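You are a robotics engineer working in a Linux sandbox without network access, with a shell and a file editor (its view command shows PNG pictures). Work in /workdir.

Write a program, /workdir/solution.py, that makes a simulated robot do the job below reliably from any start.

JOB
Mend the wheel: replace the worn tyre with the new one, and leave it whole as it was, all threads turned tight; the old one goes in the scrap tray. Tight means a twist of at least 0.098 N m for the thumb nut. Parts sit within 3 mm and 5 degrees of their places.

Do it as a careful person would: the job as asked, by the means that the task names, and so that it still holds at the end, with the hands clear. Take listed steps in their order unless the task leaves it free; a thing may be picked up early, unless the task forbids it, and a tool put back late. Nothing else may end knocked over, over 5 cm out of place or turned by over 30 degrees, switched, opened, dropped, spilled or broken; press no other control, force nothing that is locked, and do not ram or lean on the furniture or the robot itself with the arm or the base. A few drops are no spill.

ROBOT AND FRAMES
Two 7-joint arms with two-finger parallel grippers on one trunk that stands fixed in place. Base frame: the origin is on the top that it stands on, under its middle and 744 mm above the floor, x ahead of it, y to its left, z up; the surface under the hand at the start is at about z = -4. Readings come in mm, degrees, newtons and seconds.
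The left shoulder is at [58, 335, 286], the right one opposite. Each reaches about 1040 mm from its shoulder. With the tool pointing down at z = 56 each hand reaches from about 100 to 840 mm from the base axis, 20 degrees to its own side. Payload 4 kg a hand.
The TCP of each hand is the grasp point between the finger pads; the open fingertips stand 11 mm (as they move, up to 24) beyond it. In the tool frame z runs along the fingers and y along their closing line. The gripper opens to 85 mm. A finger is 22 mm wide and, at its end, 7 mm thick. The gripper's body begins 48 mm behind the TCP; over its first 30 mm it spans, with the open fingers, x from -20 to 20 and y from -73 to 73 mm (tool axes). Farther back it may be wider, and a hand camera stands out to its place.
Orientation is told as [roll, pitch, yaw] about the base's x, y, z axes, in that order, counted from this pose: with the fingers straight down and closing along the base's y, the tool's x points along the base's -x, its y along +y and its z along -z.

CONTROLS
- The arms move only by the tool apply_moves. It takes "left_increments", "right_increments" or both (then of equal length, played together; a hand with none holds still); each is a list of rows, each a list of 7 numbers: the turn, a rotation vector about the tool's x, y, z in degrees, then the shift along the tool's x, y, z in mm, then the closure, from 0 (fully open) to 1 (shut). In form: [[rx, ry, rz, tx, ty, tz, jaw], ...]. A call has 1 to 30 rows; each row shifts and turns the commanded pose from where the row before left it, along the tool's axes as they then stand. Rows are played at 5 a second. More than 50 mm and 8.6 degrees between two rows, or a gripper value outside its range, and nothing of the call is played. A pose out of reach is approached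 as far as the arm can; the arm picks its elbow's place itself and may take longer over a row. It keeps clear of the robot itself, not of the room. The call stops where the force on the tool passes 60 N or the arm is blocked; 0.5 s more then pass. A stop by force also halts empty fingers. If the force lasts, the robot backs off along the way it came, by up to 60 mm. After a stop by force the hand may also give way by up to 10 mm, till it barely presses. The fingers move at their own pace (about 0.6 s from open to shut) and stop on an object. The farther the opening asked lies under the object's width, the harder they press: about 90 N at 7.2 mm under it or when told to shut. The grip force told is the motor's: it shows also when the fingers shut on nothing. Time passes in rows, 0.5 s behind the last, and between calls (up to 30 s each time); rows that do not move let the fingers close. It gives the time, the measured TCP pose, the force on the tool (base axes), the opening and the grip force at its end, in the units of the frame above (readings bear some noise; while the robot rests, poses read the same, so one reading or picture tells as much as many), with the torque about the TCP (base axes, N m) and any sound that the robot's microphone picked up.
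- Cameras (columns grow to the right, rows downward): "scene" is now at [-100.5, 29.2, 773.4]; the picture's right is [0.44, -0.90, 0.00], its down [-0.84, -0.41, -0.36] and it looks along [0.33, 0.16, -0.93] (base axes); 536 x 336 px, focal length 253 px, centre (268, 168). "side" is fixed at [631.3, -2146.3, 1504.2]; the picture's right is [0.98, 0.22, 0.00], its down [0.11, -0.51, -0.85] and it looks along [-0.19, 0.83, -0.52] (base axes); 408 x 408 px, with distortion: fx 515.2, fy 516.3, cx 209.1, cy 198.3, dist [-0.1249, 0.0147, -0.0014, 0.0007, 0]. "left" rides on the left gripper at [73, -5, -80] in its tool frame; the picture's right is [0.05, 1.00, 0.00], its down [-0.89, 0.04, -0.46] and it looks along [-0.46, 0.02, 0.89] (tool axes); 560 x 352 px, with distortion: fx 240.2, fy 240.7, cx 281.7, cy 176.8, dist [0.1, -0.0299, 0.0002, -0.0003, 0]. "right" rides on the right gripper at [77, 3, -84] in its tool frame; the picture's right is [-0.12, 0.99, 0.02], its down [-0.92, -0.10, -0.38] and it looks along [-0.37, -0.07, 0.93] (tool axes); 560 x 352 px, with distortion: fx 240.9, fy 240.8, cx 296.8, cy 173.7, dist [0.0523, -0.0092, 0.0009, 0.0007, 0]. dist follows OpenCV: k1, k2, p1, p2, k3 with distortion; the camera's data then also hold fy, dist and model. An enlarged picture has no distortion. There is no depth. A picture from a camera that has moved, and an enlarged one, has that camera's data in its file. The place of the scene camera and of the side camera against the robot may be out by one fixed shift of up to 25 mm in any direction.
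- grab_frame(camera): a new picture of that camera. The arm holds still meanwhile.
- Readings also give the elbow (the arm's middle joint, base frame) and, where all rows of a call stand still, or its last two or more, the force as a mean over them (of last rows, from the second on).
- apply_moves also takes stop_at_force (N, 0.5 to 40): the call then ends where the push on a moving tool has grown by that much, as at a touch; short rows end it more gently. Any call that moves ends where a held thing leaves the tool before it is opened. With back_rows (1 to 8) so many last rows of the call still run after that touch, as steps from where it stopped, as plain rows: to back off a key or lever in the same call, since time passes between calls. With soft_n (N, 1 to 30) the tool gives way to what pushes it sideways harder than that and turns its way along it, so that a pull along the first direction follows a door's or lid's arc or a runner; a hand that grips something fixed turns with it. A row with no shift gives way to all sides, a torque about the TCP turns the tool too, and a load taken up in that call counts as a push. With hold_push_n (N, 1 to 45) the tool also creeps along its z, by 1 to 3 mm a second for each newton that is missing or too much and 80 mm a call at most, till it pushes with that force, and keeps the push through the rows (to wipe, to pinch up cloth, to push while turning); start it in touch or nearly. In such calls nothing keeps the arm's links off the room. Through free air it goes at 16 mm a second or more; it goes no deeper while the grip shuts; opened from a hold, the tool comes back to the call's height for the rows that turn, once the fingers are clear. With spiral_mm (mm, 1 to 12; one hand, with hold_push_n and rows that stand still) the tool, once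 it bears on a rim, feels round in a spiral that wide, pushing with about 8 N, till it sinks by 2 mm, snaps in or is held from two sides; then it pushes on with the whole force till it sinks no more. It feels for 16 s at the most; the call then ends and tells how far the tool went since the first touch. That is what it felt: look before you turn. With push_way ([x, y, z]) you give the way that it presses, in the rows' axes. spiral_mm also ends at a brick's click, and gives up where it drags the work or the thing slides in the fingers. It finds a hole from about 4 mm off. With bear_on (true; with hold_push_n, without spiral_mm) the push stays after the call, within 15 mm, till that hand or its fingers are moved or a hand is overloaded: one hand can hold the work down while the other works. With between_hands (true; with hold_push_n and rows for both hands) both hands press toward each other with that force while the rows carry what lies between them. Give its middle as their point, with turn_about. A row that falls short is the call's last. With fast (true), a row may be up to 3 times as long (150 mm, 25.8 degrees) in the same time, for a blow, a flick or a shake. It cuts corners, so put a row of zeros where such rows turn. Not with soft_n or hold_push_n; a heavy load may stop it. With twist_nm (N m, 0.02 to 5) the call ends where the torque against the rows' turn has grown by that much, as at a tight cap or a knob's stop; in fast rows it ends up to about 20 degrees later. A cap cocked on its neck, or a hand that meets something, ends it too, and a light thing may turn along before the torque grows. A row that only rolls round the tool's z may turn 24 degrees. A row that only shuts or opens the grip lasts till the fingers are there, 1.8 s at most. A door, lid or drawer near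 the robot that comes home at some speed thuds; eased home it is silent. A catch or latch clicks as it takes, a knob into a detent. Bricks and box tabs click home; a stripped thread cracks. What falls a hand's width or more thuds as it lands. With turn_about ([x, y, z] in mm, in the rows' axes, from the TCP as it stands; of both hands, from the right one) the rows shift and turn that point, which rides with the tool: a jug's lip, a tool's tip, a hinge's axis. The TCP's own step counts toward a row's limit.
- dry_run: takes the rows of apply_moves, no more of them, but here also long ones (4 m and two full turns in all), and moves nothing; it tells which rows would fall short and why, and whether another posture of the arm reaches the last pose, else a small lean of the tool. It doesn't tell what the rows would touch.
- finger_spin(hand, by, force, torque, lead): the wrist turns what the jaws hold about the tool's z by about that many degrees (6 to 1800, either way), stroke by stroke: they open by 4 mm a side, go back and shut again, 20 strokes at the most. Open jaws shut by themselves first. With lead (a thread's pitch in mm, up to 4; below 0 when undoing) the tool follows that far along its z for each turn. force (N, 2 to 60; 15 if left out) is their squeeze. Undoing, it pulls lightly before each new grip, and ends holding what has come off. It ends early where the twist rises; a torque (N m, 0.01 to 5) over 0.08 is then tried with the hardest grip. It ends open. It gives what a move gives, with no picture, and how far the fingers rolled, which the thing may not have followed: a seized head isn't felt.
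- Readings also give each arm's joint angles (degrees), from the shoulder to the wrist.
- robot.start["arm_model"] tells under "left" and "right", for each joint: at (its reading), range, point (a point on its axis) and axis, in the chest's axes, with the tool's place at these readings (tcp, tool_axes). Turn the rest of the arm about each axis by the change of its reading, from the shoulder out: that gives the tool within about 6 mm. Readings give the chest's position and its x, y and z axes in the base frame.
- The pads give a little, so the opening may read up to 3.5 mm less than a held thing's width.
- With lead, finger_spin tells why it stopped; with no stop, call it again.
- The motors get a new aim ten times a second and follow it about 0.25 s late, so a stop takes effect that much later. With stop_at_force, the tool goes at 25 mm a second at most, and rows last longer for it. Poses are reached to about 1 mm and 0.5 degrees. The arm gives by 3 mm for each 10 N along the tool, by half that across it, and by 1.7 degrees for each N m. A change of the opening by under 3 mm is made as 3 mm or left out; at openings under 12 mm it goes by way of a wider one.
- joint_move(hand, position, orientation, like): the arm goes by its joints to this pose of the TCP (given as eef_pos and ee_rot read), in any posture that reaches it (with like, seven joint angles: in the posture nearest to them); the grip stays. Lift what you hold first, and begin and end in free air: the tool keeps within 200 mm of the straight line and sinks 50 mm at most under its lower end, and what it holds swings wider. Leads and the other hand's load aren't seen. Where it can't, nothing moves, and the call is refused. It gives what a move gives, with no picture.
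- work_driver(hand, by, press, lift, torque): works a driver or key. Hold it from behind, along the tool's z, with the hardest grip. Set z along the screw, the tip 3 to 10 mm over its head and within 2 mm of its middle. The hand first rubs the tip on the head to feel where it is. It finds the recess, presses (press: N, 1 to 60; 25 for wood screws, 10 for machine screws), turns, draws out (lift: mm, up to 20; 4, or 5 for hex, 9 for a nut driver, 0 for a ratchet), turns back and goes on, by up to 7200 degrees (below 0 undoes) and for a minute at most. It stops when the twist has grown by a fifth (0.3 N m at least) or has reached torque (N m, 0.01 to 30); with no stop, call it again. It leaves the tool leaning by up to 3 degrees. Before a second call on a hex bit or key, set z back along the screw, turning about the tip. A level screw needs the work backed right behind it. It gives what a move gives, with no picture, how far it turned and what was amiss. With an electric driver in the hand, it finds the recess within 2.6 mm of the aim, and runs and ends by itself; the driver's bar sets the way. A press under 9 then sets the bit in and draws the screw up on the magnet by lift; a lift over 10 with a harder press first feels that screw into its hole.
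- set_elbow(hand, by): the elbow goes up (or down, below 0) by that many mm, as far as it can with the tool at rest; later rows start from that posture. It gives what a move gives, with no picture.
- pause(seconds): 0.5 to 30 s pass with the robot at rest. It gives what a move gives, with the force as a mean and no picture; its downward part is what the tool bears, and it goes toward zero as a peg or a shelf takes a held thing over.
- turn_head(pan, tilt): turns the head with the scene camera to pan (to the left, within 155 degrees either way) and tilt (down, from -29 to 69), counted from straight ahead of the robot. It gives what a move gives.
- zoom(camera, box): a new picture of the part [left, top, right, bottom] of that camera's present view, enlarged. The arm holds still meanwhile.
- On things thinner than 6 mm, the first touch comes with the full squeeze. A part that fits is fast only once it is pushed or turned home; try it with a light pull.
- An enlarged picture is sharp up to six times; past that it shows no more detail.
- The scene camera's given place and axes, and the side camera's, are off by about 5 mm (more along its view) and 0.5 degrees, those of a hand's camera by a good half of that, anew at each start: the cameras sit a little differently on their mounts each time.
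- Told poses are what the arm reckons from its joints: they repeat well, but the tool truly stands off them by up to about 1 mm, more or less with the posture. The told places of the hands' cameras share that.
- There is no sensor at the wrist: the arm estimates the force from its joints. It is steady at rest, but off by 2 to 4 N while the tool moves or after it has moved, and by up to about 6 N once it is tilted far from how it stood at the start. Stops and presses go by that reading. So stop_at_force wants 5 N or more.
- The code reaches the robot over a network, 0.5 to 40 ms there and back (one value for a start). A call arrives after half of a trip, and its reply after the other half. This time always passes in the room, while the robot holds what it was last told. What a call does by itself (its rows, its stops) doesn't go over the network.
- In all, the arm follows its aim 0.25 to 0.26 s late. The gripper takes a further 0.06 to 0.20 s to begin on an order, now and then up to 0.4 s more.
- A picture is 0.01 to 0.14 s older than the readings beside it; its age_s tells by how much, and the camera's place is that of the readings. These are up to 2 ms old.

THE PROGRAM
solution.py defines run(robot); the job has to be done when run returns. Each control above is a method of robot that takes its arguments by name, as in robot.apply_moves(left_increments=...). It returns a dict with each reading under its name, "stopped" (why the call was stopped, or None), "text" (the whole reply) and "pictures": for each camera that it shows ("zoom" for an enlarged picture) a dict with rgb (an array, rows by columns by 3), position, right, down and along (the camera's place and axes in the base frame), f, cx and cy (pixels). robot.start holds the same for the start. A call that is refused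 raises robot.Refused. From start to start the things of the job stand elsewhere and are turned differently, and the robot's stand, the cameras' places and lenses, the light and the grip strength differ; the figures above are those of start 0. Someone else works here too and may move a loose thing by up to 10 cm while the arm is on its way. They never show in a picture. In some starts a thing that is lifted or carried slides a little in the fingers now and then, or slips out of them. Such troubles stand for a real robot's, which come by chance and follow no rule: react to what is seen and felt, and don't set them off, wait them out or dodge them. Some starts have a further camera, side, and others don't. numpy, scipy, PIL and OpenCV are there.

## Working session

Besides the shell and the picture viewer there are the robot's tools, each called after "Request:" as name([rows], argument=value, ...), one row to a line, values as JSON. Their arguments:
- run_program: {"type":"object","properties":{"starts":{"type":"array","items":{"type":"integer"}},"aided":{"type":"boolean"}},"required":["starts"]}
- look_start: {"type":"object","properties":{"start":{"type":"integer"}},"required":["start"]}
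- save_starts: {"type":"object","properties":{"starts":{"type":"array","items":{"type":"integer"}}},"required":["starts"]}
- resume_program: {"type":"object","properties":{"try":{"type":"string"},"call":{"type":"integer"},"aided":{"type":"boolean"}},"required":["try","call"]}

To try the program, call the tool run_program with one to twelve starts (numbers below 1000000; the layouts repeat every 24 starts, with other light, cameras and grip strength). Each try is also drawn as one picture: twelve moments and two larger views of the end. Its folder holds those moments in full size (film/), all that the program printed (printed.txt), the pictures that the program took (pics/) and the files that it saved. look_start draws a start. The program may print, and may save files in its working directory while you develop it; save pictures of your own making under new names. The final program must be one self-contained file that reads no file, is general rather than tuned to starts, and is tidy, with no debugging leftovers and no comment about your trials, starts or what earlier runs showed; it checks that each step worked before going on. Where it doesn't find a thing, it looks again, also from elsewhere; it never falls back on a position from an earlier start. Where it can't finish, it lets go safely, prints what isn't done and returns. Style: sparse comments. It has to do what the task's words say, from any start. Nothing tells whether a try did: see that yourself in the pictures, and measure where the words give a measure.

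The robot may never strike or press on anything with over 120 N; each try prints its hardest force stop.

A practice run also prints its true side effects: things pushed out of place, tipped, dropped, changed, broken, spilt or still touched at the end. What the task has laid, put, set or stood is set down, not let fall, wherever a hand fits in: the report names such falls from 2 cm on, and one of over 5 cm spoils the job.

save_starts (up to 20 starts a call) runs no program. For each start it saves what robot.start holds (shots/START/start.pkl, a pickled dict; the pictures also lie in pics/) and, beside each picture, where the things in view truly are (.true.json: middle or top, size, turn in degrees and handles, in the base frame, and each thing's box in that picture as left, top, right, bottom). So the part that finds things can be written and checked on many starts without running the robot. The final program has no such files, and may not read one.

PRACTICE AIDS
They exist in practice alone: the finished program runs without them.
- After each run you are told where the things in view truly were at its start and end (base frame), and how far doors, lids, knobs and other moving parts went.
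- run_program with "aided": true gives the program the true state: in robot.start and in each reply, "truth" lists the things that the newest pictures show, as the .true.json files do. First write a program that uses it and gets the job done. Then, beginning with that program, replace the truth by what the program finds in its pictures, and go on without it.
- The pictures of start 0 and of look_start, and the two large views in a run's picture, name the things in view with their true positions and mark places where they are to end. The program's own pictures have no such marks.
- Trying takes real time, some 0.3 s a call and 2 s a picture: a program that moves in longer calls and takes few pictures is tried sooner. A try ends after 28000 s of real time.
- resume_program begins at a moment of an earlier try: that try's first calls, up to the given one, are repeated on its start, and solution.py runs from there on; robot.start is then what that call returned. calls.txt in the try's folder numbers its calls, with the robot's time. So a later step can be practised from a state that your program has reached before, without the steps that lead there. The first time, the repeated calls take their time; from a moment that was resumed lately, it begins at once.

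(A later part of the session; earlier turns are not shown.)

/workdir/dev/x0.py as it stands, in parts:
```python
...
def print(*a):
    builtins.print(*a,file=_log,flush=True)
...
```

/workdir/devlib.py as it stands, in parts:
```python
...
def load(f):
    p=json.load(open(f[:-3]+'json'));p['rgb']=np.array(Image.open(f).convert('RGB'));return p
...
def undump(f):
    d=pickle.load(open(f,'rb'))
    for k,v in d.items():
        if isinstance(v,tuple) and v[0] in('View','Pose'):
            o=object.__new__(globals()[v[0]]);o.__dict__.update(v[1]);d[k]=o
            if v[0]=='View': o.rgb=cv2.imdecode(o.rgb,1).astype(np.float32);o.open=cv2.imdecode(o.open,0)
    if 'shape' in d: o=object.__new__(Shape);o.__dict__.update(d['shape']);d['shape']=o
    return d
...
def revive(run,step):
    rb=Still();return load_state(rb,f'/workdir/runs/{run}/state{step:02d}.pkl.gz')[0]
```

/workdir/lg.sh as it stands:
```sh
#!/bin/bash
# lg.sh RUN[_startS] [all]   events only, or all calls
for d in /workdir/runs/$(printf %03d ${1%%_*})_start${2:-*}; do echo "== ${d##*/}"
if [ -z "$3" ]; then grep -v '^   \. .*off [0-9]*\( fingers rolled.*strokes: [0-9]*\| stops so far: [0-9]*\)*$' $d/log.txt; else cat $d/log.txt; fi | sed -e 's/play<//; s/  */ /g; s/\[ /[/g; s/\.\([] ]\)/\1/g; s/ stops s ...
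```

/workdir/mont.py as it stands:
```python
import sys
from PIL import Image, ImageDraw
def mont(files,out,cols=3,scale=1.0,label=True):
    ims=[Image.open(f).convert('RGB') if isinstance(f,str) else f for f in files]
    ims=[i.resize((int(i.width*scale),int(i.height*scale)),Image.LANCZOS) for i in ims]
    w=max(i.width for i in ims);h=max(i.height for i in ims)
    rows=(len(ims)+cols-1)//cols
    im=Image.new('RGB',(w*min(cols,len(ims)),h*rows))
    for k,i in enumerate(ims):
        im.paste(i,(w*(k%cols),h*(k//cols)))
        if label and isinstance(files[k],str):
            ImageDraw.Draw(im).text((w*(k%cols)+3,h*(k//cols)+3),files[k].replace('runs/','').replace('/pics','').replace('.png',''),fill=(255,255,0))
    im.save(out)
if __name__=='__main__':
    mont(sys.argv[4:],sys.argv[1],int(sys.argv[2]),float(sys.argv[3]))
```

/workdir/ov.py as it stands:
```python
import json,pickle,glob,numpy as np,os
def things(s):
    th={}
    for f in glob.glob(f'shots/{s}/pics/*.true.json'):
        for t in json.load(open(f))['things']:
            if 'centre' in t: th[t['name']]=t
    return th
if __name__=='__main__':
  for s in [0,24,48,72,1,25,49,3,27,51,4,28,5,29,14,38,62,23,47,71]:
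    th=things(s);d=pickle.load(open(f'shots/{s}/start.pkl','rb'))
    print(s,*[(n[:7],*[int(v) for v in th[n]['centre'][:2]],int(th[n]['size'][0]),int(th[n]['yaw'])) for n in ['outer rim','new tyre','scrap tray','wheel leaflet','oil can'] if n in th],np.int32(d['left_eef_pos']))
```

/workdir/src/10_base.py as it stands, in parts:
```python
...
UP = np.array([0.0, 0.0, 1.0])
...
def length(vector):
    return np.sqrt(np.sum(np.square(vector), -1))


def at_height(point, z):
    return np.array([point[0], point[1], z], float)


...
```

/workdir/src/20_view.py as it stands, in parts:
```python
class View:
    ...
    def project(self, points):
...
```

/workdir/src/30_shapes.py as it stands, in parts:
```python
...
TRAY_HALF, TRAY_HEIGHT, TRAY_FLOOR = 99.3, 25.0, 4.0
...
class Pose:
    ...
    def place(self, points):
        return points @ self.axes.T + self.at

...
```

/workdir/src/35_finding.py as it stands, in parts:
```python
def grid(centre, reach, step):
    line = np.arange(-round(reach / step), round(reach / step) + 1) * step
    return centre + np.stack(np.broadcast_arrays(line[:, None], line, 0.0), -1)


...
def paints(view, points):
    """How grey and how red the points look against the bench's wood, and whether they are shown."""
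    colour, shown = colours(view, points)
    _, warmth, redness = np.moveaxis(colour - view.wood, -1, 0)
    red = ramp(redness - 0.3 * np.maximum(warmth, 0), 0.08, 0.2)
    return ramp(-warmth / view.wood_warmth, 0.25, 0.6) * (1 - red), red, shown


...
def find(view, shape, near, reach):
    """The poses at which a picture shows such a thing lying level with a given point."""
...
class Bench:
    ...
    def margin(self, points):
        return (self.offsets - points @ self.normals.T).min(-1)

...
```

```bash
cd /workdir && W=190 ./lg.sh 43 2033 | sed -n '1,/STEP refit the outer rim/p' | grep -v 'TOUCH' | head -100; for d in runs/04[23]_* runs/035_*; do echo "${d##*start} $(grep -h '^adjust' $d/log.txt | tr -s ' ') $(grep -h '^cap touch' $d/log.txt) $(grep -h '^helper' $d/log.txt| tr -s ' ') spirals $(grep -c '^spiral' $d/log.txt)"; done
```

```text
== 043_start2033
STEP find the wheel, the new tyre and the tray call 0 real 0
spot new tyre [163.1 108.9 -6.4] 0.8 ERR[-3.9 -0.1 -5.1] tilt 0.0/0
spot scrap tray [97.1 -569.9 -6.4] 0.89 ERR[-10.9 -3.9 -5.4] tilt 0.0/0
chart [67.6 -190.7 26 ] [234 486 648 660] [array([474., -235])]
route left [440 330 339 180 0]
route right [344 -544 205 72 -20] [260 -180 205 198 -20] [92 -96 205 252 -20] [68 -116 205 255 -20]
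  17 r 30.4 call<raise_elbow<drive [91.6 -95.9 204.8] -108 F [0.5 0.1 -0.1] op 85.3 0.1 right OOR: row 1
route right [204 -124 205 -126 -20] [288 -320 205 -180 -20] [288 -656 205 -234 -20] [270 -694 339 -240 0]
route left [344 60 245 -162 0] [93 -191 245 -135 0]
wheel [68.8 -179.2 41 ] 0.96 25.62 -0.17
route left [92 -108 245 -270 0] [69 -154 195 -375 0]
  30 l 56.8 call<raise_elbow<drive [68 -154.8 195.1] -15 F [1.1 1.9 -0.8] op 85.3 0.1 left OOR: row 1
wheel [61.1 -180.9 39 ] 0.95 25.45 0.11
route left [68 -155 329 -15 0] [36 -131 329 105 0] [36 -131 218 105 0]
wheel [66.1 -183.3 39.2] 0.84 25.56 -0.01
route left [36 -131 218 105 0] [66 -183 218 225 0] [66 -183 178 225 0]
wheel [67.9 -178.8 38.1] 0.96 25.55 -0.14
adjust [-0.6 0.7 0 -0.1 0.2 0.2 65.4 -182.6 24.6] 1014 0.27
route left [66 -183 178 -135 0] [65 -183 178 -127 0] [65 -183 155 -127 0]
cap touch 5.53
helper [0.5 -6.1 -0.9] 0.84
head error [-0.1 5.3 3.6] 0.88
spot new tyre [167 112.7 -4 ] 1.0 -
spot scrap tray [110.9 -571.2 -4 ] 0.86 -
chart [65.4 -182.6 30.2] [228 486 648 660] [array([465., -199]), array([442., -720])]
STEP pull off the axle cap call 47 real 72
hold axle cap left 0.0 [0 0 26.8] True
route left [65 -183 161 -127 0] [65 -183 161 -127 0] [65 -183 155 -127 0]
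examine axle cap [-1.2 -0.4 0 ] 0.91 ERR[-1.8 -1.9 0.1] tilt 0.0/0
  57 l 92.3 move<draw_off [64.2 -182.9 157.6] -127 F [1.3 1.3 -2.1] op 19.0 82.1 heard: pop
route left [64 -183 157 -127 0] [179 -249 157 -195 0] [179 -249 51 -195 0]
grasp axle cap [-1.2 0.1 0 ] 0.99 [-1.3 0.2 0 ] 0.97 ERR[-2.6 -0.5 -0.6] tilt 0.6/0
set down axle cap [-0 -0.3 2.4] True
STEP undo the thumb nut call 71 real 99
route left [181 -249 148 165 0] [65 -183 148 195 0] [65 -183 148 195 0]
nut height 63.1 0.81 ERR[-0.6 -1.6 -0.4] tilt 0.0/0 1.97
route left [-20 -136 147 -288 0] [-48 -248 109 -360 0] [-55 -249 49 -368 0]
  161 l 454.6 call<raise_elbow<drive [-20.2 -136.1 147.6] 72 F [0.1 1 -0.5] op 31.3 36.2 left OOR: row 1
  163 l 458.5 call<raise_elbow<drive [-48.7 -248.1 109.7] 0 F [0.5 1.2 -1.1] op 31.3 35.9 left OOR: row 1
grasp thumb nut [-2.5 0.1 0 ] 0.67 [-2.5 0.1 0 ] 0.73 ERR[0.7 -0.5 1.2] tilt 0.9/0
set down thumb nut [-0.1 -0.3 3.4] True
STEP take off the spacer call 172 real 406
hold spacer left 0.0 [0 0 25] True
route left [-57 -248 147 -8 0] [65 -183 147 -53 0] [65 -183 147 -53 0]
  176 l 473.3 call<raise_elbow<drive [64.7 -182.1 146.9] -53 F [0.5 2.1 -1.2] op 44.5 0.0 left OOR: row 1
examine spacer [0.1 -0.2 0 ] 0.77 ERR[-0.5 -1.8 -0.1] tilt 0.0/0
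route left [204 -164 148 90 0] [197 -195 49 202 0]
  191 l 495.2 call<raise_elbow<drive [197.5 -194.9 49.7] -158 F [-0.2 0.9 0.4] op 24.1 47.4 left OOR: row 1
grasp spacer [0.1 0 0 ] 0.91 [0.1 0.2 0 ] 0.93 ERR[-2.9 -1.6 -0.8] tilt 0.0/1
set down spacer [-0.3 -0.4 1.8] True
STEP take off the outer rim call 199 real 449
hold outer rim left 0.0 [0 0 53.4] True
route left [197 -195 146 -158 0] [65 -183 146 -158 0] [65 -183 146 -158 0]
examine outer rim [-1.4 -0 0 ] 0.91 ERR[-2 -1.6 -0.9] tilt 0.0/0
route left [64 -183 194 -158 0] [197 -69 194 -158 0] [197 -69 77 -158 0]
  213 l 521.0 move [197 -67.7 193.7] -158 F [-0.7 1.3 -0.4] op 27.9 0.0 heard: thud @7: the held thing left the tool; the commanded pose is now the measured one
TROUBLE the rim slipped out of the fingers
route left [197 -68 194 -158 0] [197 -68 194 -158 0] [197 -68 116 -158 0]
fallen outer rim [178.2 -81 -2.7] 0.96 [176.8 -82.2 -4 ] 0.99 ERR[-1.2 -2.2 -2.3] tilt 0.0/0
fallen outer rim [177.9 -81.1 -3.1] 0.9 [176.8 -82.1 -4 ] 0.88 ERR[-1.2 -2.1 -2.3] tilt 0.0/0
fallen outer rim [178.3 -81 -2.6] 0.83 [176.9 -82.1 -4 ] 0.74 ERR[-1.1 -2.1 -2.3] tilt 0.0/0
fallen outer rim [172 -112.2 35.8] 0.58 [174.9 -110.1 43.2] 0.55 ERR[-15.8 -32.5 38.1] tilt 55.6/0
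hold outer rim left 0.0 [0 0 53.4] True
route left [197 -68 116 -158 0] [177 -82 116 -158 0] [177 -82 68 -158 0]
examine outer rim [-1.1 0.4 0 ] 0.89 ERR[-2.3 -1.7 -2.3] tilt 0.0/0
route left [176 -82 130 -158 0] [233 -339 130 -158 0] [233 -339 78 -158 0]
grasp outer rim [-0.4 0.2 0 ] 0.87 [-0.3 0.3 0 ] 0.85 ERR[-2.9 -2.2 -1.5] tilt 0.7/0
set down outer rim [0.4 -0.3 0.3] True
STEP put the worn tyre in the scrap tray call 244 real 526
hold worn tyre right -22.0 [6.3 -63.4 39.3] True
route left [260 88 98 -162 0] [428 396 98 -162 0] [434 396 341 -170 0]
route right [232 -432 150 144 -22] [127 -199 150 247 -22]
examine worn tyre [-0.1 0.7 0 ] 0.75 ERR[-0.7 -0.8 -1.8] tilt 0.0/0
hub gap 3419 0.07
holding pose 12.41 [35.6 -182.6 67.1] 0.0 -14.0
route left [344 228 165 -216 -14] [148 60 165 -324 -14] [92 32 341 -306 -14] [36 -136 341 -342 -14] [11 -183 164 -360 -14]
  266 l 597.0 call<raise_elbow<drive [36 -136 340.9] 18 F [0 0.1 0.7] op 0.0 65.5 left OOR: row 1
route left [64 -24 341 36 -14] [64 4 341 54 -14] [148 88 165 54 -14] [400 368 165 180 -14] [434 396 341 190 0]
  278 l 625.9 call<raise_elbow<drive [400.1 367.5 165.4] 180 F [0.2 0 0 ] op 0.0 65.7 left OOR: row 1
hub gap 3768 1.27
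route right [204 -236 180 -144 -22] [232 -376 161 -198 -22] [148 -600 119 -198 -22] [120 -635 119 -180 -22]
spot scrap tray [110.7 -569.1 -4 ] 0.76 ERR[2.7 -3.1 -2.3] tilt 0.0/0
grasp worn tyre [0.3 0.1 -0.1] 0.54 [-1.1 -1.7 0.4] 0.86 ERR[-2.6 3.1 -2.1] tilt 1.8/2
route right [120 -634 119 180 -22] [121 -634 119 180 -22] [121 -634 80 180 -22]
grasp worn tyre [-0 -0.1 0 ] 0.84 [0 -0.1 -0 ] 0.84 ERR[-2 2.9 -2.2] tilt 1.8/2
set down worn tyre [0.2 -0.9 -0.4] True
examine worn tyre [1.8 -0.4 0 ] 0.83 ERR[-0.8 2.6 -2 ] tilt 0.7/0
examine worn tyre [3.2 -1.4 0 ] 0.88 ERR[0.6 1.6 -2 ] tilt 0.7/0
STEP fit the new tyre call 301 real 664
route right [204 -320 115 180 -22] [167 113 146 180 0]
spot new tyre [165.8 109.1 -4 ] 0.91 ERR[-1.2 0.1 -2 ] tilt 0.0/0
hold new tyre left 0.0 [0 -63.4 36.4] True
route right [316 -264 146 108 0] [316 -544 146 108 0] [260 -684 341 108 0] [270 -694 341 120 0]
route left [434 396 56 -170 0] [177 47 56 -170 0] [177 47 56 -170 0]
examine new tyre [-0.9 0.1 0 ] 0.92 ERR[-2.2 0.2 -2 ] tilt 0.0/0
route left [232 -136 163 -162 0] [125 -205 163 -110 0]
  324 l 692.3 call<raise_elbow<drive [231.2 -136.1 163.2] -162 F [0.3 1.6 -1.4] op 26.5 62.8 left OOR: row 1
  326 l 695.6 call<raise_elbow<drive [124.6 -205.4 163.8] -110 F [0.8 0.5 -0.5] op 26.5 62.6 left OOR: row 1
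grasp new tyre [-0.6 -0.7 0 ] 0.85 [-0.9 -0.5 0 ] 0.9 ERR[-3.8 -1.5 -2.3] tilt 0.0/0
2016 adjust [ -1.7 -1.1 -0. 0.2 -0.4 -0.8 120.9 184.2 29.1] 937 0.27 cap touch -1.33 helper [-0.3 1.7 2.6] 0.97 spirals 0
2017 adjust [ 3.9 4. -0. 0.2 0.1 -0. 52.5 151.4 15.5] 986 0.29 cap touch 7.92 helper [ 0.9 -2.1 1.4] 0.94 spirals 1
2018 adjust [ 1.1 -1. -0. -0.2 0. 0. 155. 135.3 28.8] 1000 0.22 cap touch -1.07 helper [-1.7 0.8 -2.7] 0.92 spirals 0
2019 adjust [ -3.4 1. 0. 0.1 0.2 -0.1 118. 191. 25.5] 963 0.33 cap touch 4.49 helper [-3.2 1.5 1.1] 0.98 spirals 2
2020 adjust [ -0.5 -0.8 -0. -0.2 0. -0.1 104.8 -126.3 25.3] 939 0.28 cap touch 0.73 helper [-0.9 1.6 -5.1] 0.98 spirals 2
2021 adjust [ 1.5 -0.5 0. -0.1 -0. -0.2 272.7 -307.6 25.1] 942 0.42 cap touch 3.57 helper [ 1.4 0.5 -1. ] 0.82 spirals 0
2022 adjust [ -2.3 -3.3 0. -0.2 0.2 -0.1 164.3 -88.7 24.2] 950 0.29 cap touch -2.37 helper [ 1.2 -4.5 -2. ] 0.9 spirals 0
2023 adjust [ -2. -1.1 0. -0.1 -0. -0.7 171.9 -2.5 29.7] 950 0.32 cap touch -4.31 helper [ 2. 3.8 -0. ] 0.98 spirals 2
2024 adjust [ 3.5 2.5 -0. 0.1 0. 0.8 136.1 173.5 23.2] 933 0.3 cap touch 3.73 helper [ 0.7 -0.4 -1.3] 0.9 spirals 1
2025 adjust [ -5.6 2.3 0. 0.4 0.2 -0.3 87.7 -185.3 27.5] 954 0.22 cap touch -2.88 helper [ 1. -0. 2.4] 0.98 spirals 3
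2026 adjust [ -1.9 -2.4 -0. -0.8 0.1 0.5 82.2 144.7 28.3] 945 0.55 cap touch -1.08 helper [-1.2 -1.2 -0.4] 0.88 spirals 4
2027 adjust [ 6.4 -0.4 0. 0.2 -0.3 -0. 176.6 -158.5 23.1] 969 0.28 cap touch 4.15 helper [ 0.3 4. -7.2] 0.88 spirals 1
2028 adjust [ 4.9 2.8 -0. 0. -0.1 -0. 160.3 -167. 22.9] 1006 0.35 cap touch 5.44 helper [-5. -2.8 -3.6] 0.92 spirals 0
2029 adjust [ -3. -2.1 0. -0.6 0. -0. 170.7 -46.6 38.7] 937 0.47 cap touch -7.52 helper [ 4.5 -0.1 -1.3] 0.79 spirals 4
2030 adjust [ 0.1 2. 0. -0.2 0.1 -0.2 141.5 95.2 27.4] 985 0.31 cap touch -1.94 helper [-1.7 -2.4 1.4] 0.92 spirals 1
2031 adjust [ 0.4 -0.8 0. 0. -0. 0.8 199.3 220.6 28.7] 932 0.44 cap touch 1.21 helper [4.5 0. 2.8] 0.9 spirals 2
2032 adjust [ 3.1 -2. 0. -0.4 0. 0.3 195.3 204.3 25.8] 957 0.36 cap touch -1.75 helper [-0.3 -2.9 2.1] 1.0 spirals 0
2033 adjust [ -0.6 0.7 0. -0.1 0.2 0.2 65.4 -182.6 24.6] 1014 0.27 cap touch 5.53 helper [ 0.5 -6.1 -0.9] 0.84 spirals 8
2034 adjust [ 2.6 -2.8 0. 0. 0. -0.5 154.6 189.8 31.2] 953 0.2 cap touch -1.9 helper [ 2.4 -3.9 4.4] 0.96 spirals 1
2035 adjust [ 0.2 5.1 0. 0. -0. 0. 143.6 158.9 31.3] 979 0.22 cap touch -5.75 helper [ 1. -2.4 -3.9] 0.92 spirals 0
2036 adjust [ 0.2 -0.6 -0. -0.2 -0.2 0.4 176.9 -201.6 26.7] 959 0.22 cap touch -3.35 helper [ 0.1 -1.2 -1.2] 0.84 spirals 0
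2037 adjust [ 1.1 -3.2 -0. -0.1 -0. -0.2 147.9 -188.6 25.6] 981 0.28 cap touch 2.84 helper [-1.9 1.3 -7.1] 0.88 spirals 2
2038 adjust [ -5.2 -2.4 -0. 0.3 0.3 0.2 121.4 -156.1 30.1] 973 0.29 cap touch -0.53 helper [-0.1 3.5 0.1] 0.92 spirals 2
2039 adjust [ -1.3 -1.7 -0. 0.3 0. 0. 191.8 222.3 29.1] 939 0.36 cap touch -3.48 helper [ 3.1 -1.3 -4.6] 0.82 spirals 1
14 adjust [ 2.3 -0.4 -0. 0.1 0.4 0. 141.8 96.3 23.1] 997 0.27 cap touch 1.0 helper [-0.2 1.7 -4.2] 0.94 spirals 4
20 adjust [ -4.4 -2.8 -0. -0. 0.1 -0.1 177.4 -201.8 27.8] 953 0.2 cap touch -3.76 helper [-2.2 -3.2 0.8] 0.98 spirals 0
22 adjust [ -1.8 -1.5 0. 0.1 0.1 0.1 121.2 -155.7 29.3] 959 0.21 cap touch 1.37 helper [-1.5 1.8 -2.2] 0.94 spirals 0
23 adjust [ 3.3 1.6 -0. 0.3 0.2 0.7 191.5 221.9 22.2] 943 0.22 cap touch 3.23 helper [ 1.6 -3.1 2.4] 0.99 spirals 1
26 adjust [ -0.1 -0.1 -0. 0.1 -0.1 0.3 154.5 135.3 21.6] 1006 0.29 cap touch 5.77 helper [-1.1 -1.4 4. ] 0.95 spirals 2
27 adjust [ 2.1 1. -0. 0.3 -0.1 0.4 118.6 191.4 29.6] 950 0.27 cap touch 2.17 helper [-1.9 0.5 -1.5] 0.94 spirals 0
28 adjust [ -0.3 -2.9 0. -0.1 -0.1 0.9 104.4 -126.7 28.5] 940 0.24 cap touch -1.47 helper [0.2 2.4 0.5] 0.79 spirals 2
30 adjust [ 1.4 -0.5 -0. -0.1 -0. 0.1 164.1 -88.7 23. ] 948 0.45 cap touch -1.01 helper [-0.5 1.1 6.1] 0.85 spirals 0
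35 adjust [ -1.8 0.5 0. 0.5 -0. -0.1 175. -158.2 25.8] 954 0.28 cap touch 2.57 helper [2.5 0.1 2.8] 0.82 spirals 0
37 adjust [ 0.9 -2.6 -0. -0.1 0.5 0. 171. -48.2 28.8] 947 0.27 cap touch 2.13 helper [3.6 2.4 0.9] 0.95 spirals 0
41 adjust [ -2.7 0.7 -0. -0.1 0.2 -0.1 65.1 -180.4 29.2] 997 0.26 cap touch 1.85 helper [ 1.5 -3.6 2.4] 0.88 spirals 0
5 adjust [ -0.7 -1. -0. -0.1 -0.2 0.1 273.1 -308.4 32.3] 933 0.36 cap touch -2.23 helper [0.9 4.3 3.3] 0.85 spirals 0
```

```bash
cd /workdir && cat > t16.py <<'E'
"tray candidates in the saved overviews"
from devlib import *
def truth_of(d):
    fs=sorted(glob.glob(d+'/d*.pkl'))
    T={}
    for f in fs[:3]:
        T={**pickle.load(open(f,'rb')).get('truth',{}),**T}
    return T
def redness(view,pose,scale):
    pts=pose.place(grid(TRAY_HEIGHT*.5*UP,0.85*TRAY_HALF,6)*scale)
    g,r,s=paints(view,pts)
    return (r*s).sum()/max(s.sum(),1),s.mean()
if __name__=='__main__':
  for d in sorted(glob.glob('runs/0*_start*')):
    if not os.path.exists(d+'/state01.pkl.gz') or int(d[5:8])<int(sys.argv[1]): continue
    T=truth_of(d)
    if 'scrap tray' not in T: print(d,'no truth');continue
    r=revive(d[5:],1);c=np.array(T['scrap tray']['centre'])
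    out=[]
    for i,v in enumerate(r.overviews):
        for p in find(v,r.tray.shape,at_height(r.hub,r.bench.z),800):
            if r.bench.margin(p.at)<0.4*r.tray.shape.radius: continue
            e=length((p.at-c)[:2]);a,b=redness(v,p,r.scale)
            out.append(f"{i}:{'T' if e<25 else 'n' if e<110 else 'F'}{e:.0f} {p.support:.2f} r{a:.2f} s{b:.2f}")
    print(d[5:],' | '.join(out),flush=True)
E
timeout 560 python3 t16.py 35
```

```text
035_start14 0:T8 0.80 r1.00 s1.00 | 1:T18 0.88 r1.00 s1.00 | 1:T23 0.90 r1.00 s1.00 | 2:T15 0.44 r1.00 s0.08 | 3:T4 0.92 r1.00 s1.00
035_start20 0:T6 0.83 r1.00 s1.00 | 0:T3 0.85 r1.00 s1.00 | 2:T20 0.94 r1.00 s1.00 | 2:T19 0.93 r1.00 s1.00 | 3:T7 0.95 r1.00 s1.00
035_start22 0:T4 0.97 r1.00 s1.00 | 0:T5 0.96 r1.00 s1.00 | 0:T5 0.97 r1.00 s1.00 | 1:T9 0.77 r1.00 s0.29 | 1:F865 0.48 r0.52 s0.36 | 2:T19 0.96 r1.00 s1.00 | 3:T7 0.88 r1.00 s1.00 | 4:n60 0.49 r0.90 s0.21
035_start23 0:T5 0.82 r1.00 s0.89 | 0:T5 0.82 r1.00 s0.89 | 0:T4 0.82 r1.00 s0.89 | 0:F435 0.50 r0.40 s1.00 | 1:T16 0.86 r1.00 s0.62 | 1:T16 0.84 r1.00 s0.62 | 1:T16 0.87 r1.00 s0.62 | 1:T16 0.85 r1.00 s0.62 | 3:T13 0.84 r1.00 s0.86 | 3:T6 0.81 r1.00 s0.89 | 3:T6 0.81 r1.00 s0.89 | 3:F450 0.48 r0.39 s1.00
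035_start26 0:T5 0.93 r1.00 s1.00 | 1:T14 1.00 r1.00 s1.00 | 1:T14 1.00 r1.00 s1.00 | 3:T4 0.94 r1.00 s1.00 | 3:T5 0.95 r1.00 s1.00
035_start27 0:T2 0.81 r1.00 s0.35 | 0:F465 0.45 r0.34 s1.00 | 2:T6 0.87 r1.00 s0.65 | 2:T4 0.88 r1.00 s0.64 | 2:T6 0.89 r1.00 s0.65 | 2:T7 0.86 r1.00 s0.65 | 3:T13 0.67 r0.99 s0.28 | 4:T4 0.96 r1.00 s1.00 | 4:T4 0.96 r1.00 s1.00 | 4:T4 0.96 r1.00 s1.00 | 4:T4 0.95 r1.00 s1.00
035_start28 0:T10 0.92 r1.00 s1.00 | 0:T11 0.91 r1.00 s1.00 | 1:T15 0.93 r1.00 s0.83 | 1:T8 0.94 r1.00 s0.88 | 1:T9 0.94 r1.00 s0.88 | 1:T9 0.94 r1.00 s0.88 | 3:T7 0.86 r1.00 s1.00 | 3:T10 0.94 r1.00 s1.00 | 4:T7 0.94 r1.00 s0.93 | 4:T6 0.94 r1.00 s0.93 | 4:T7 0.94 r1.00 s0.93 | 4:T7 0.93 r1.00 s0.93
035_start30 0:T3 0.94 r1.00 s0.97 | 0:T3 0.95 r1.00 s0.97 | 0:T3 0.94 r1.00 s0.97 | 0:F794 0.46 r0.31 s1.00 | 1:F799 0.44 r0.32 s0.92 | 2:T6 0.97 r1.00 s1.00 | 3:T6 0.89 r1.00 s0.98 | 3:F789 0.48 r0.32 s1.00 | 3:F792 0.48 r0.32 s1.00 | 3:F785 0.49 r0.30 s1.00
035_start35 0:T4 0.87 r1.00 s0.80 | 0:T5 0.87 r1.00 s0.79 | 0:T5 0.87 r1.00 s0.80 | 0:T10 0.91 r1.00 s0.83 | 1:T4 0.85 r1.00 s0.62 | 1:T4 0.86 r1.00 s0.62 | 1:T4 0.84 r1.00 s0.62 | 1:T4 0.85 r1.00 s0.62 | 3:T7 0.92 r1.00 s0.92 | 3:T7 0.93 r1.00 s0.92 | 3:T7 0.93 r1.00 s0.92 | 3:T8 0.93 r1.00 s0.92 | 4:T1 0.87 r1.00 s0.75 | 4:T2 0.89 r1.00 s0.75 | 4:T1 0.88 r1.00 s0.75 | 4:T2 0.88 r1.00 s0.75
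035_start37 0:T2 0.95 r1.00 s1.00 | 0:T3 0.96 r1.00 s1.00 | 0:T2 0.95 r1.00 s1.00 | 0:T2 0.96 r1.00 s1.00 | 1:T12 0.90 r1.00 s0.77 | 1:T12 0.91 r1.00 s0.77 | 1:T12 0.91 r1.00 s0.77 | 1:T12 0.92 r1.00 s0.78 | 3:T2 0.98 r1.00 s1.00 | 3:F384 0.53 r0.47 s1.00 | 4:T7 0.95 r0.99 s0.92
035_start41 0:T3 0.79 r1.00 s0.29 | 1:T3 0.89 r1.00 s0.59 | 1:T3 0.88 r1.00 s0.59 | 1:T3 0.88 r1.00 s0.59 | 1:T3 0.88 r1.00 s0.59 | 3:T17 0.61 r1.00 s0.27 | 4:T7 0.90 r1.00 s0.99 | 4:T6 0.90 r1.00 s0.99 | 4:T6 0.90 r1.00 s0.99
035_start5 0:T4 0.92 r1.00 s0.90 | 0:T3 0.93 r1.00 s0.90 | 0:T2 0.93 r1.00 s0.90 | 0:T4 0.95 r1.00 s0.90 | 1:T6 0.82 r1.00 s0.57 | 1:T5 0.85 r1.00 s0.57 | 1:T5 0.87 r1.00 s0.57 | 1:T5 0.88 r1.00 s0.57 | 3:T4 0.99 r1.00 s1.00 | 3:T4 0.98 r1.00 s1.00 | 3:T4 0.98 r1.00 s1.00 | 3:T4 0.98 r1.00 s1.00 | 4:T7 0.86 r1.00 s1.00 | 4:T7 0.87 r1.00 s0.99 | 4:T7 0.86 r1.00 s0.99 | 4:T12 0.85 r1.00 s0.96
042_start2016 0:T8 0.92 r1.00 s1.00 | 1:T13 0.90 r1.00 s1.00 | 3:T6 0.93 r1.00 s1.00
042_start2017 0:T4 0.99 r1.00 s1.00 | 0:T3 1.00 r1.00 s1.00 | 1:T17 0.89 r1.00 s1.00 | 1:T17 0.89 r1.00 s1.00 | 2:T17 0.55 r1.00 s0.20 | 3:T2 0.99 r1.00 s1.00 | 3:T2 0.99 r1.00 s1.00 | 3:T1 1.00 r1.00 s1.00
042_start2018 0:T6 0.93 r1.00 s1.00 | 0:T5 0.93 r1.00 s1.00 | 1:T12 1.00 r1.00 s1.00 | 3:T6 0.94 r1.00 s1.00 | 3:T6 0.93 r1.00 s1.00
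042_start2019 0:T3 0.77 r0.97 s0.36 | 2:T17 0.82 r0.96 s0.75 | 3:T21 0.73 r0.94 s0.34 | 4:T6 0.89 r1.00 s1.00 | 4:T1 0.88 r1.00 s1.00 | 4:T6 0.88 r1.00 s1.00 | 4:T6 0.89 r1.00 s1.00
042_start2020 0:T6 0.91 r1.00 s1.00 | 1:T9 0.89 r1.00 s0.88 | 1:T9 0.90 r1.00 s0.88 | 1:T3 0.88 r1.00 s0.91 | 1:T9 0.91 r1.00 s0.88 | 3:T3 0.86 r1.00 s1.00 | 4:T2 0.91 r1.00 s0.88
042_start2021 0:T1 0.90 r1.00 s0.78 | 0:T1 0.91 r1.00 s0.78 | 0:T1 0.92 r1.00 s0.79 | 0:T1 0.93 r1.00 s0.79 | 1:T22 0.71 r1.00 s0.26 | 3:T2 0.94 r1.00 s0.97 | 3:T2 0.95 r1.00 s0.97 | 3:T2 0.96 r1.00 s0.97 | 3:T2 0.97 r1.00 s0.97 | 4:T3 0.84 r1.00 s0.99 | 4:T5 0.82 r1.00 s0.99 | 4:T5 0.81 r1.00 s0.99 | 4:T13 0.82 r1.00 s0.95
042_start2022 0:T5 0.94 r1.00 s0.97 | 0:T6 0.94 r1.00 s0.97 | 0:T5 0.95 r1.00 s0.97 | 0:T5 0.95 r1.00 s0.97 | 2:T5 0.95 r1.00 s1.00 | 2:T4 0.96 r1.00 s1.00 | 2:T4 0.96 r1.00 s1.00 | 2:T3 0.96 r1.00 s1.00 | 3:T6 0.93 r1.00 s0.98 | 3:F797 0.46 r0.33 s1.00 | 3:F791 0.47 r0.31 s1.00 | 3:F787 0.45 r0.30 s1.00
042_start2023 0:T3 0.97 r0.99 s1.00 | 2:T8 0.97 r0.98 s1.00 | 3:T5 0.98 r0.99 s1.00
042_start2024 0:T7 0.99 r1.00 s1.00 | 0:T7 0.99 r1.00 s1.00 | 0:T7 0.99 r1.00 s1.00 | 0:T7 0.99 r1.00 s1.00 | 1:T8 0.96 r1.00 s1.00 | 1:T8 0.96 r1.00 s1.00 | 1:T8 0.96 r1.00 s1.00 | 1:T8 0.96 r1.00 s1.00 | 3:T8 0.97 r1.00 s1.00 | 3:T7 0.97 r1.00 s1.00 | 3:T8 0.98 r1.00 s1.00 | 3:T5 0.95 r1.00 s1.00
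042_start2025 0:T3 0.92 r1.00 s0.78 | 0:T2 0.91 r1.00 s0.78 | 0:T2 0.91 r1.00 s0.78 | 0:T2 0.90 r1.00 s0.78 | 1:T11 0.96 r1.00 s0.97 | 1:T10 0.96 r1.00 s0.96 | 3:T7 0.90 r1.00 s0.69 | 3:T7 0.89 r1.00 s0.69 | 3:T8 0.88 r1.00 s0.69 | 3:T8 0.88 r1.00 s0.69 | 4:T12 0.84 r1.00 s0.73 | 4:T5 0.79 r1.00 s0.74
042_start2026 0:T10 0.82 r1.00 s0.97 | 0:T19 0.82 r1.00 s0.95 | 0:T10 0.82 r1.00 s0.97 | 0:T10 0.82 r1.00 s0.97 | 1:T14 0.93 r1.00 s1.00 | 1:T9 0.92 r1.00 s1.00 | 3:T13 0.95 r1.00 s1.00 | 3:T12 0.82 r1.00 s1.00 | 3:F481 0.44 r0.31 s1.00
042_start2027 0:T9 0.94 r1.00 s0.91 | 0:T11 0.94 r1.00 s0.92 | 0:T10 0.95 r1.00 s0.92 | 1:T8 0.87 r1.00 s0.67 | 1:T8 0.87 r1.00 s0.67 | 1:T8 0.87 r1.00 s0.67 | 1:T9 0.89 r1.00 s0.67 | 3:T10 0.95 r1.00 s0.93 | 3:T11 0.96 r1.00 s0.94 | 4:T4 0.81 r0.98 s0.78
043_start2028 0:F410 0.69 r0.84 s0.39 | 1:n32 0.59 r0.73 s0.22 | 3:F396 0.55 r0.49 s0.79 | 3:T16 0.36 r0.82 s0.09 | 4:T3 0.88 r1.00 s1.00 | 4:T3 0.88 r1.00 s1.00 | 4:T3 0.88 r1.00 s1.00 | 4:T10 0.92 r1.00 s1.00
043_start2029 0:T5 0.97 r1.00 s1.00 | 0:T5 0.97 r1.00 s1.00 | 0:F384 0.54 r0.47 s1.00 | 1:T18 0.91 r1.00 s0.83 | 1:T18 0.92 r1.00 s0.83 | 1:T18 0.93 r1.00 s0.83 | 1:T17 0.92 r1.00 s0.83 | 3:T3 0.97 r1.00 s1.00 | 3:T3 0.98 r1.00 s1.00 | 3:T3 0.97 r1.00 s1.00 | 4:T5 0.80 r1.00 s0.98
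043_start2030 0:T2 0.93 r1.00 s1.00 | 0:T12 0.91 r1.00 s1.00 | 1:T13 0.87 r1.00 s1.00 | 2:T6 0.36 r1.00 s0.06 | 3:T2 1.00 r1.00 s1.00 | 3:T2 0.96 r1.00 s1.00
043_start2031 2:n56 0.47 r0.46 s0.39 | 3:T21 0.52 r1.00 s0.21 | 4:T3 0.94 r1.00 s1.00 | 4:T3 0.93 r1.00 s1.00 | 4:T3 0.94 r1.00 s1.00
043_start2032 0:T4 0.87 r1.00 s0.91 | 1:T25 0.78 r1.00 s0.85 | 2:T19 0.82 r1.00 s0.81 | 3:T3 0.95 r1.00 s0.92
043_start2033 0:T6 0.80 r0.88 s0.37 | 1:T6 0.87 r0.93 s0.63 | 3:T6 0.72 r0.85 s0.28 | 4:T11 0.79 r1.00 s0.97 | 4:T6 0.87 r1.00 s0.97 | 4:T8 0.78 r1.00 s0.98
043_start2034 0:T10 0.99 r1.00 s1.00 | 0:F340 0.52 r0.34 s1.00 | 0:F342 0.52 r0.34 s1.00 | 0:F341 0.51 r0.34 s1.00 | 1:T18 0.96 r1.00 s1.00 | 1:F373 0.46 r0.35 s0.98 | 3:T10 1.00 r1.00 s1.00 | 3:F360 0.48 r0.34 s1.00 | 3:F341 0.47 r0.34 s1.00 | 3:F359 0.44 r0.34 s1.00
043_start2035 0:T3 0.89 r1.00 s1.00 | 0:F306 0.55 r0.34 s1.00 | 0:F305 0.55 r0.34 s1.00 | 0:F307 0.55 r0.34 s1.00 | 1:T11 0.98 r1.00 s1.00 | 1:T11 0.98 r1.00 s1.00 | 1:F335 0.48 r0.48 s0.66 | 3:T6 0.94 r1.00 s1.00 | 3:T7 0.94 r1.00 s1.00 | 3:F304 0.55 r0.33 s1.00 | 3:F305 0.55 r0.33 s1.00
043_start2036 0:T7 0.84 r1.00 s0.98 | 2:T19 0.92 r1.00 s1.00 | 3:T8 0.87 r1.00 s1.00
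043_start2037 1:n32 0.54 r0.76 s0.33 | 3:F364 0.39 r0.37 s0.44 | 3:F351 0.40 r0.31 s0.55 | 3:F353 0.40 r0.32 s0.55 | 4:T8 0.82 r1.00 s1.00
043_start2038 0:T1 0.92 r1.00 s1.00 | 1:n26 0.60 r0.97 s0.27 | 2:T18 0.89 r1.00 s1.00 | 3:T2 0.90 r1.00 s1.00 | 3:T2 0.89 r1.00 s1.00
043_start2039 0:T1 0.94 r1.00 s0.93 | 0:T1 0.95 r1.00 s0.93 | 0:T2 0.97 r1.00 s0.93 | 0:F467 0.49 r0.34 s1.00 | 1:T18 0.82 r1.00 s0.86 | 1:T17 0.82 r1.00 s0.86 | 2:T9 0.85 r1.00 s0.64 | 2:T8 0.84 r1.00 s0.65 | 2:T8 0.85 r1.00 s0.65 | 2:T8 0.86 r1.00 s0.65 | 3:T3 0.93 r1.00 s0.93 | 3:T3 0.91 r1.00 s0.93 | 3:T3 0.88 r1.00 s0.93 | 3:F453 0.49 r0.40 s1.00
```

```bash
cd /workdir && ls runs/043_start2033 | grep -E 'fallen' | tr '\n' ' '; ls runs/*/d*_fallen_* | sed 's/.*fallen_//' | sort | uniq -c; cat > t17.py <<'E'
from devlib import *
fs=sorted(glob.glob('runs/043_start2033/d*fallen_axle_cap.pkl'))[:4]
ims=[]
for f in fs:
    d=undump(f);v=d['view'];im=v.rgb.astype(np.uint8).copy();im[v.open==0]//=2
    u=v.project(np.array([72.,-133,71]));cv2.circle(im,tuple(u.round().astype(int).tolist()),25,(0,255,0),1)
    ims.append(Image.fromarray(im))
W=Image.new('RGB',(1120,704))
for i,m in enumerate(ims): W.paste(m,(560*(i%2),352*(i//2)))
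W.save('m.png')
E
python3 t17.py; head -30 t11.py; for d in runs/04[23]_* runs/035_* runs/024_*; do echo -n "${d##*start}:$(grep -h '^mount axle cap' $d/log.txt | cut -c15- | tr -s ' ' | tr '\n' ' ') "; done
```

```text
d0217_fallen_outer_rim.pkl d0592_fallen_axle_cap.pkl d0606_fallen_axle_cap.pkl d0619_fallen_axle_cap.pkl d0630_fallen_axle_cap.pkl d0641_fallen_axle_cap.pkl d0654_fallen_axle_cap.pkl d0665_fallen_axle_cap.pkl d0676_fallen_axle_cap.pkl d0687_fallen_axle_cap.pkl d0702_fallen_axle_cap.pkl d0715_fallen_axle_cap.pkl d0727_fallen_axle_cap.pkl      12 axle_cap.pkl
     13 new_tyre.pkl
      4 outer_rim.pkl
      4 spacer.pkl
      1 worn_tyre.pkl
from devlib import *
r=revive('018_start3',5);arm=r.arms[0];arm.opening=25;arm.load=r.worn.shape;arm.grasp=planned_grasp(r.worn,-22,-1)
ims=[]
for n in (241,245,249):
    r.robot.picture=load(f'runs/018_start3/pics/{n}_left.png');v=r.hand_view(arm)
    print(v.wood,r.overviews[0].wood,[(p.at,p.support) for p in find(v,r.tray.shape,r.tray.pose.at,150)])
    p=fit(v,r.tray.shape,r.tray.pose,freedoms(15,15,1,about_z=6));print(r.tray.pose.at,p.at,p.support)
    ims.append(overlay(v,r.tray.shape,p))
mont(ims,'m.png',3,.8)
2016: [ 0.6 -0.5 -3.3]  2017: [ 0.6 -0.3 -3. ]  2018: [ 0.1 0.3 -3.5]  2019: [-0.5 0.7 -3.4]  2020: [-1.2 -0.5 -3. ]  2021: [-0.1 0.1 -3.7]  2022: [-0.1 -0.4 -2.2]  2023: [-0.8 -0.5 -4.3]  2024: [ 0.4 -0.2 -3.1]  2025: [-1.9 0.8 -3.2]  2026: [ 2.7 1.7 -0.7]  2027: [ 0. -1.2 -3.3]  2028: 2029: [ 0.9 2.2 -1.9]  2030: [ 0.2 0.1 -3.4]  2031: [-0.5 1.2 -3.8]  2032: [ 0.4 0.9 -3.2]  2033: [-0.1 -0.9 1.7]  2034: [-0.7 0.4 -2. ]  2035: [-0.7 0.6 -3.4]  2036: [-0. 0.6 -3.7]  2037: [-0.4 -0. -2.9]  2038: [-1.6 0. -4. ]  2039: [-0.6 0.2 -3.5]  14: [-2.2 -0.3 -4.8]  20: [-0.5 0.2 -2.9]  22: [-0.5 -0.4 -1.7]  23: [-0.3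 0.5 -3.3]  26: [-0.2 1.5 -3.6]  27: [ 0.1 -0.1 -3.1]  28: [ 0.3 0.8 -3.1]  30: [ 0.5 -0.6 -2.3]  35: [ 1. -0.2 -2.7]  37: [ 0.2 -0.6 -3.7]  41: [-0.5 -1. -4. ]  5: [ 0.7 -0.6 -1.6]  0: [-0.6 0.8 -3.1]  1: [-2.5 1.6 -4.1]  10: [ 0.2 0.8 -3.3]  14: 15: [-1.3 1.7 -3.5]  16: [-0.2 1.3 -3.4]  18: [-0.3 0.8 -2.8]  19: [-1.8 0. -4.9]  20: 21: [-3. -0.3 -3.8]  5: 9: [-0.5 -0.1 -1.9]  
```

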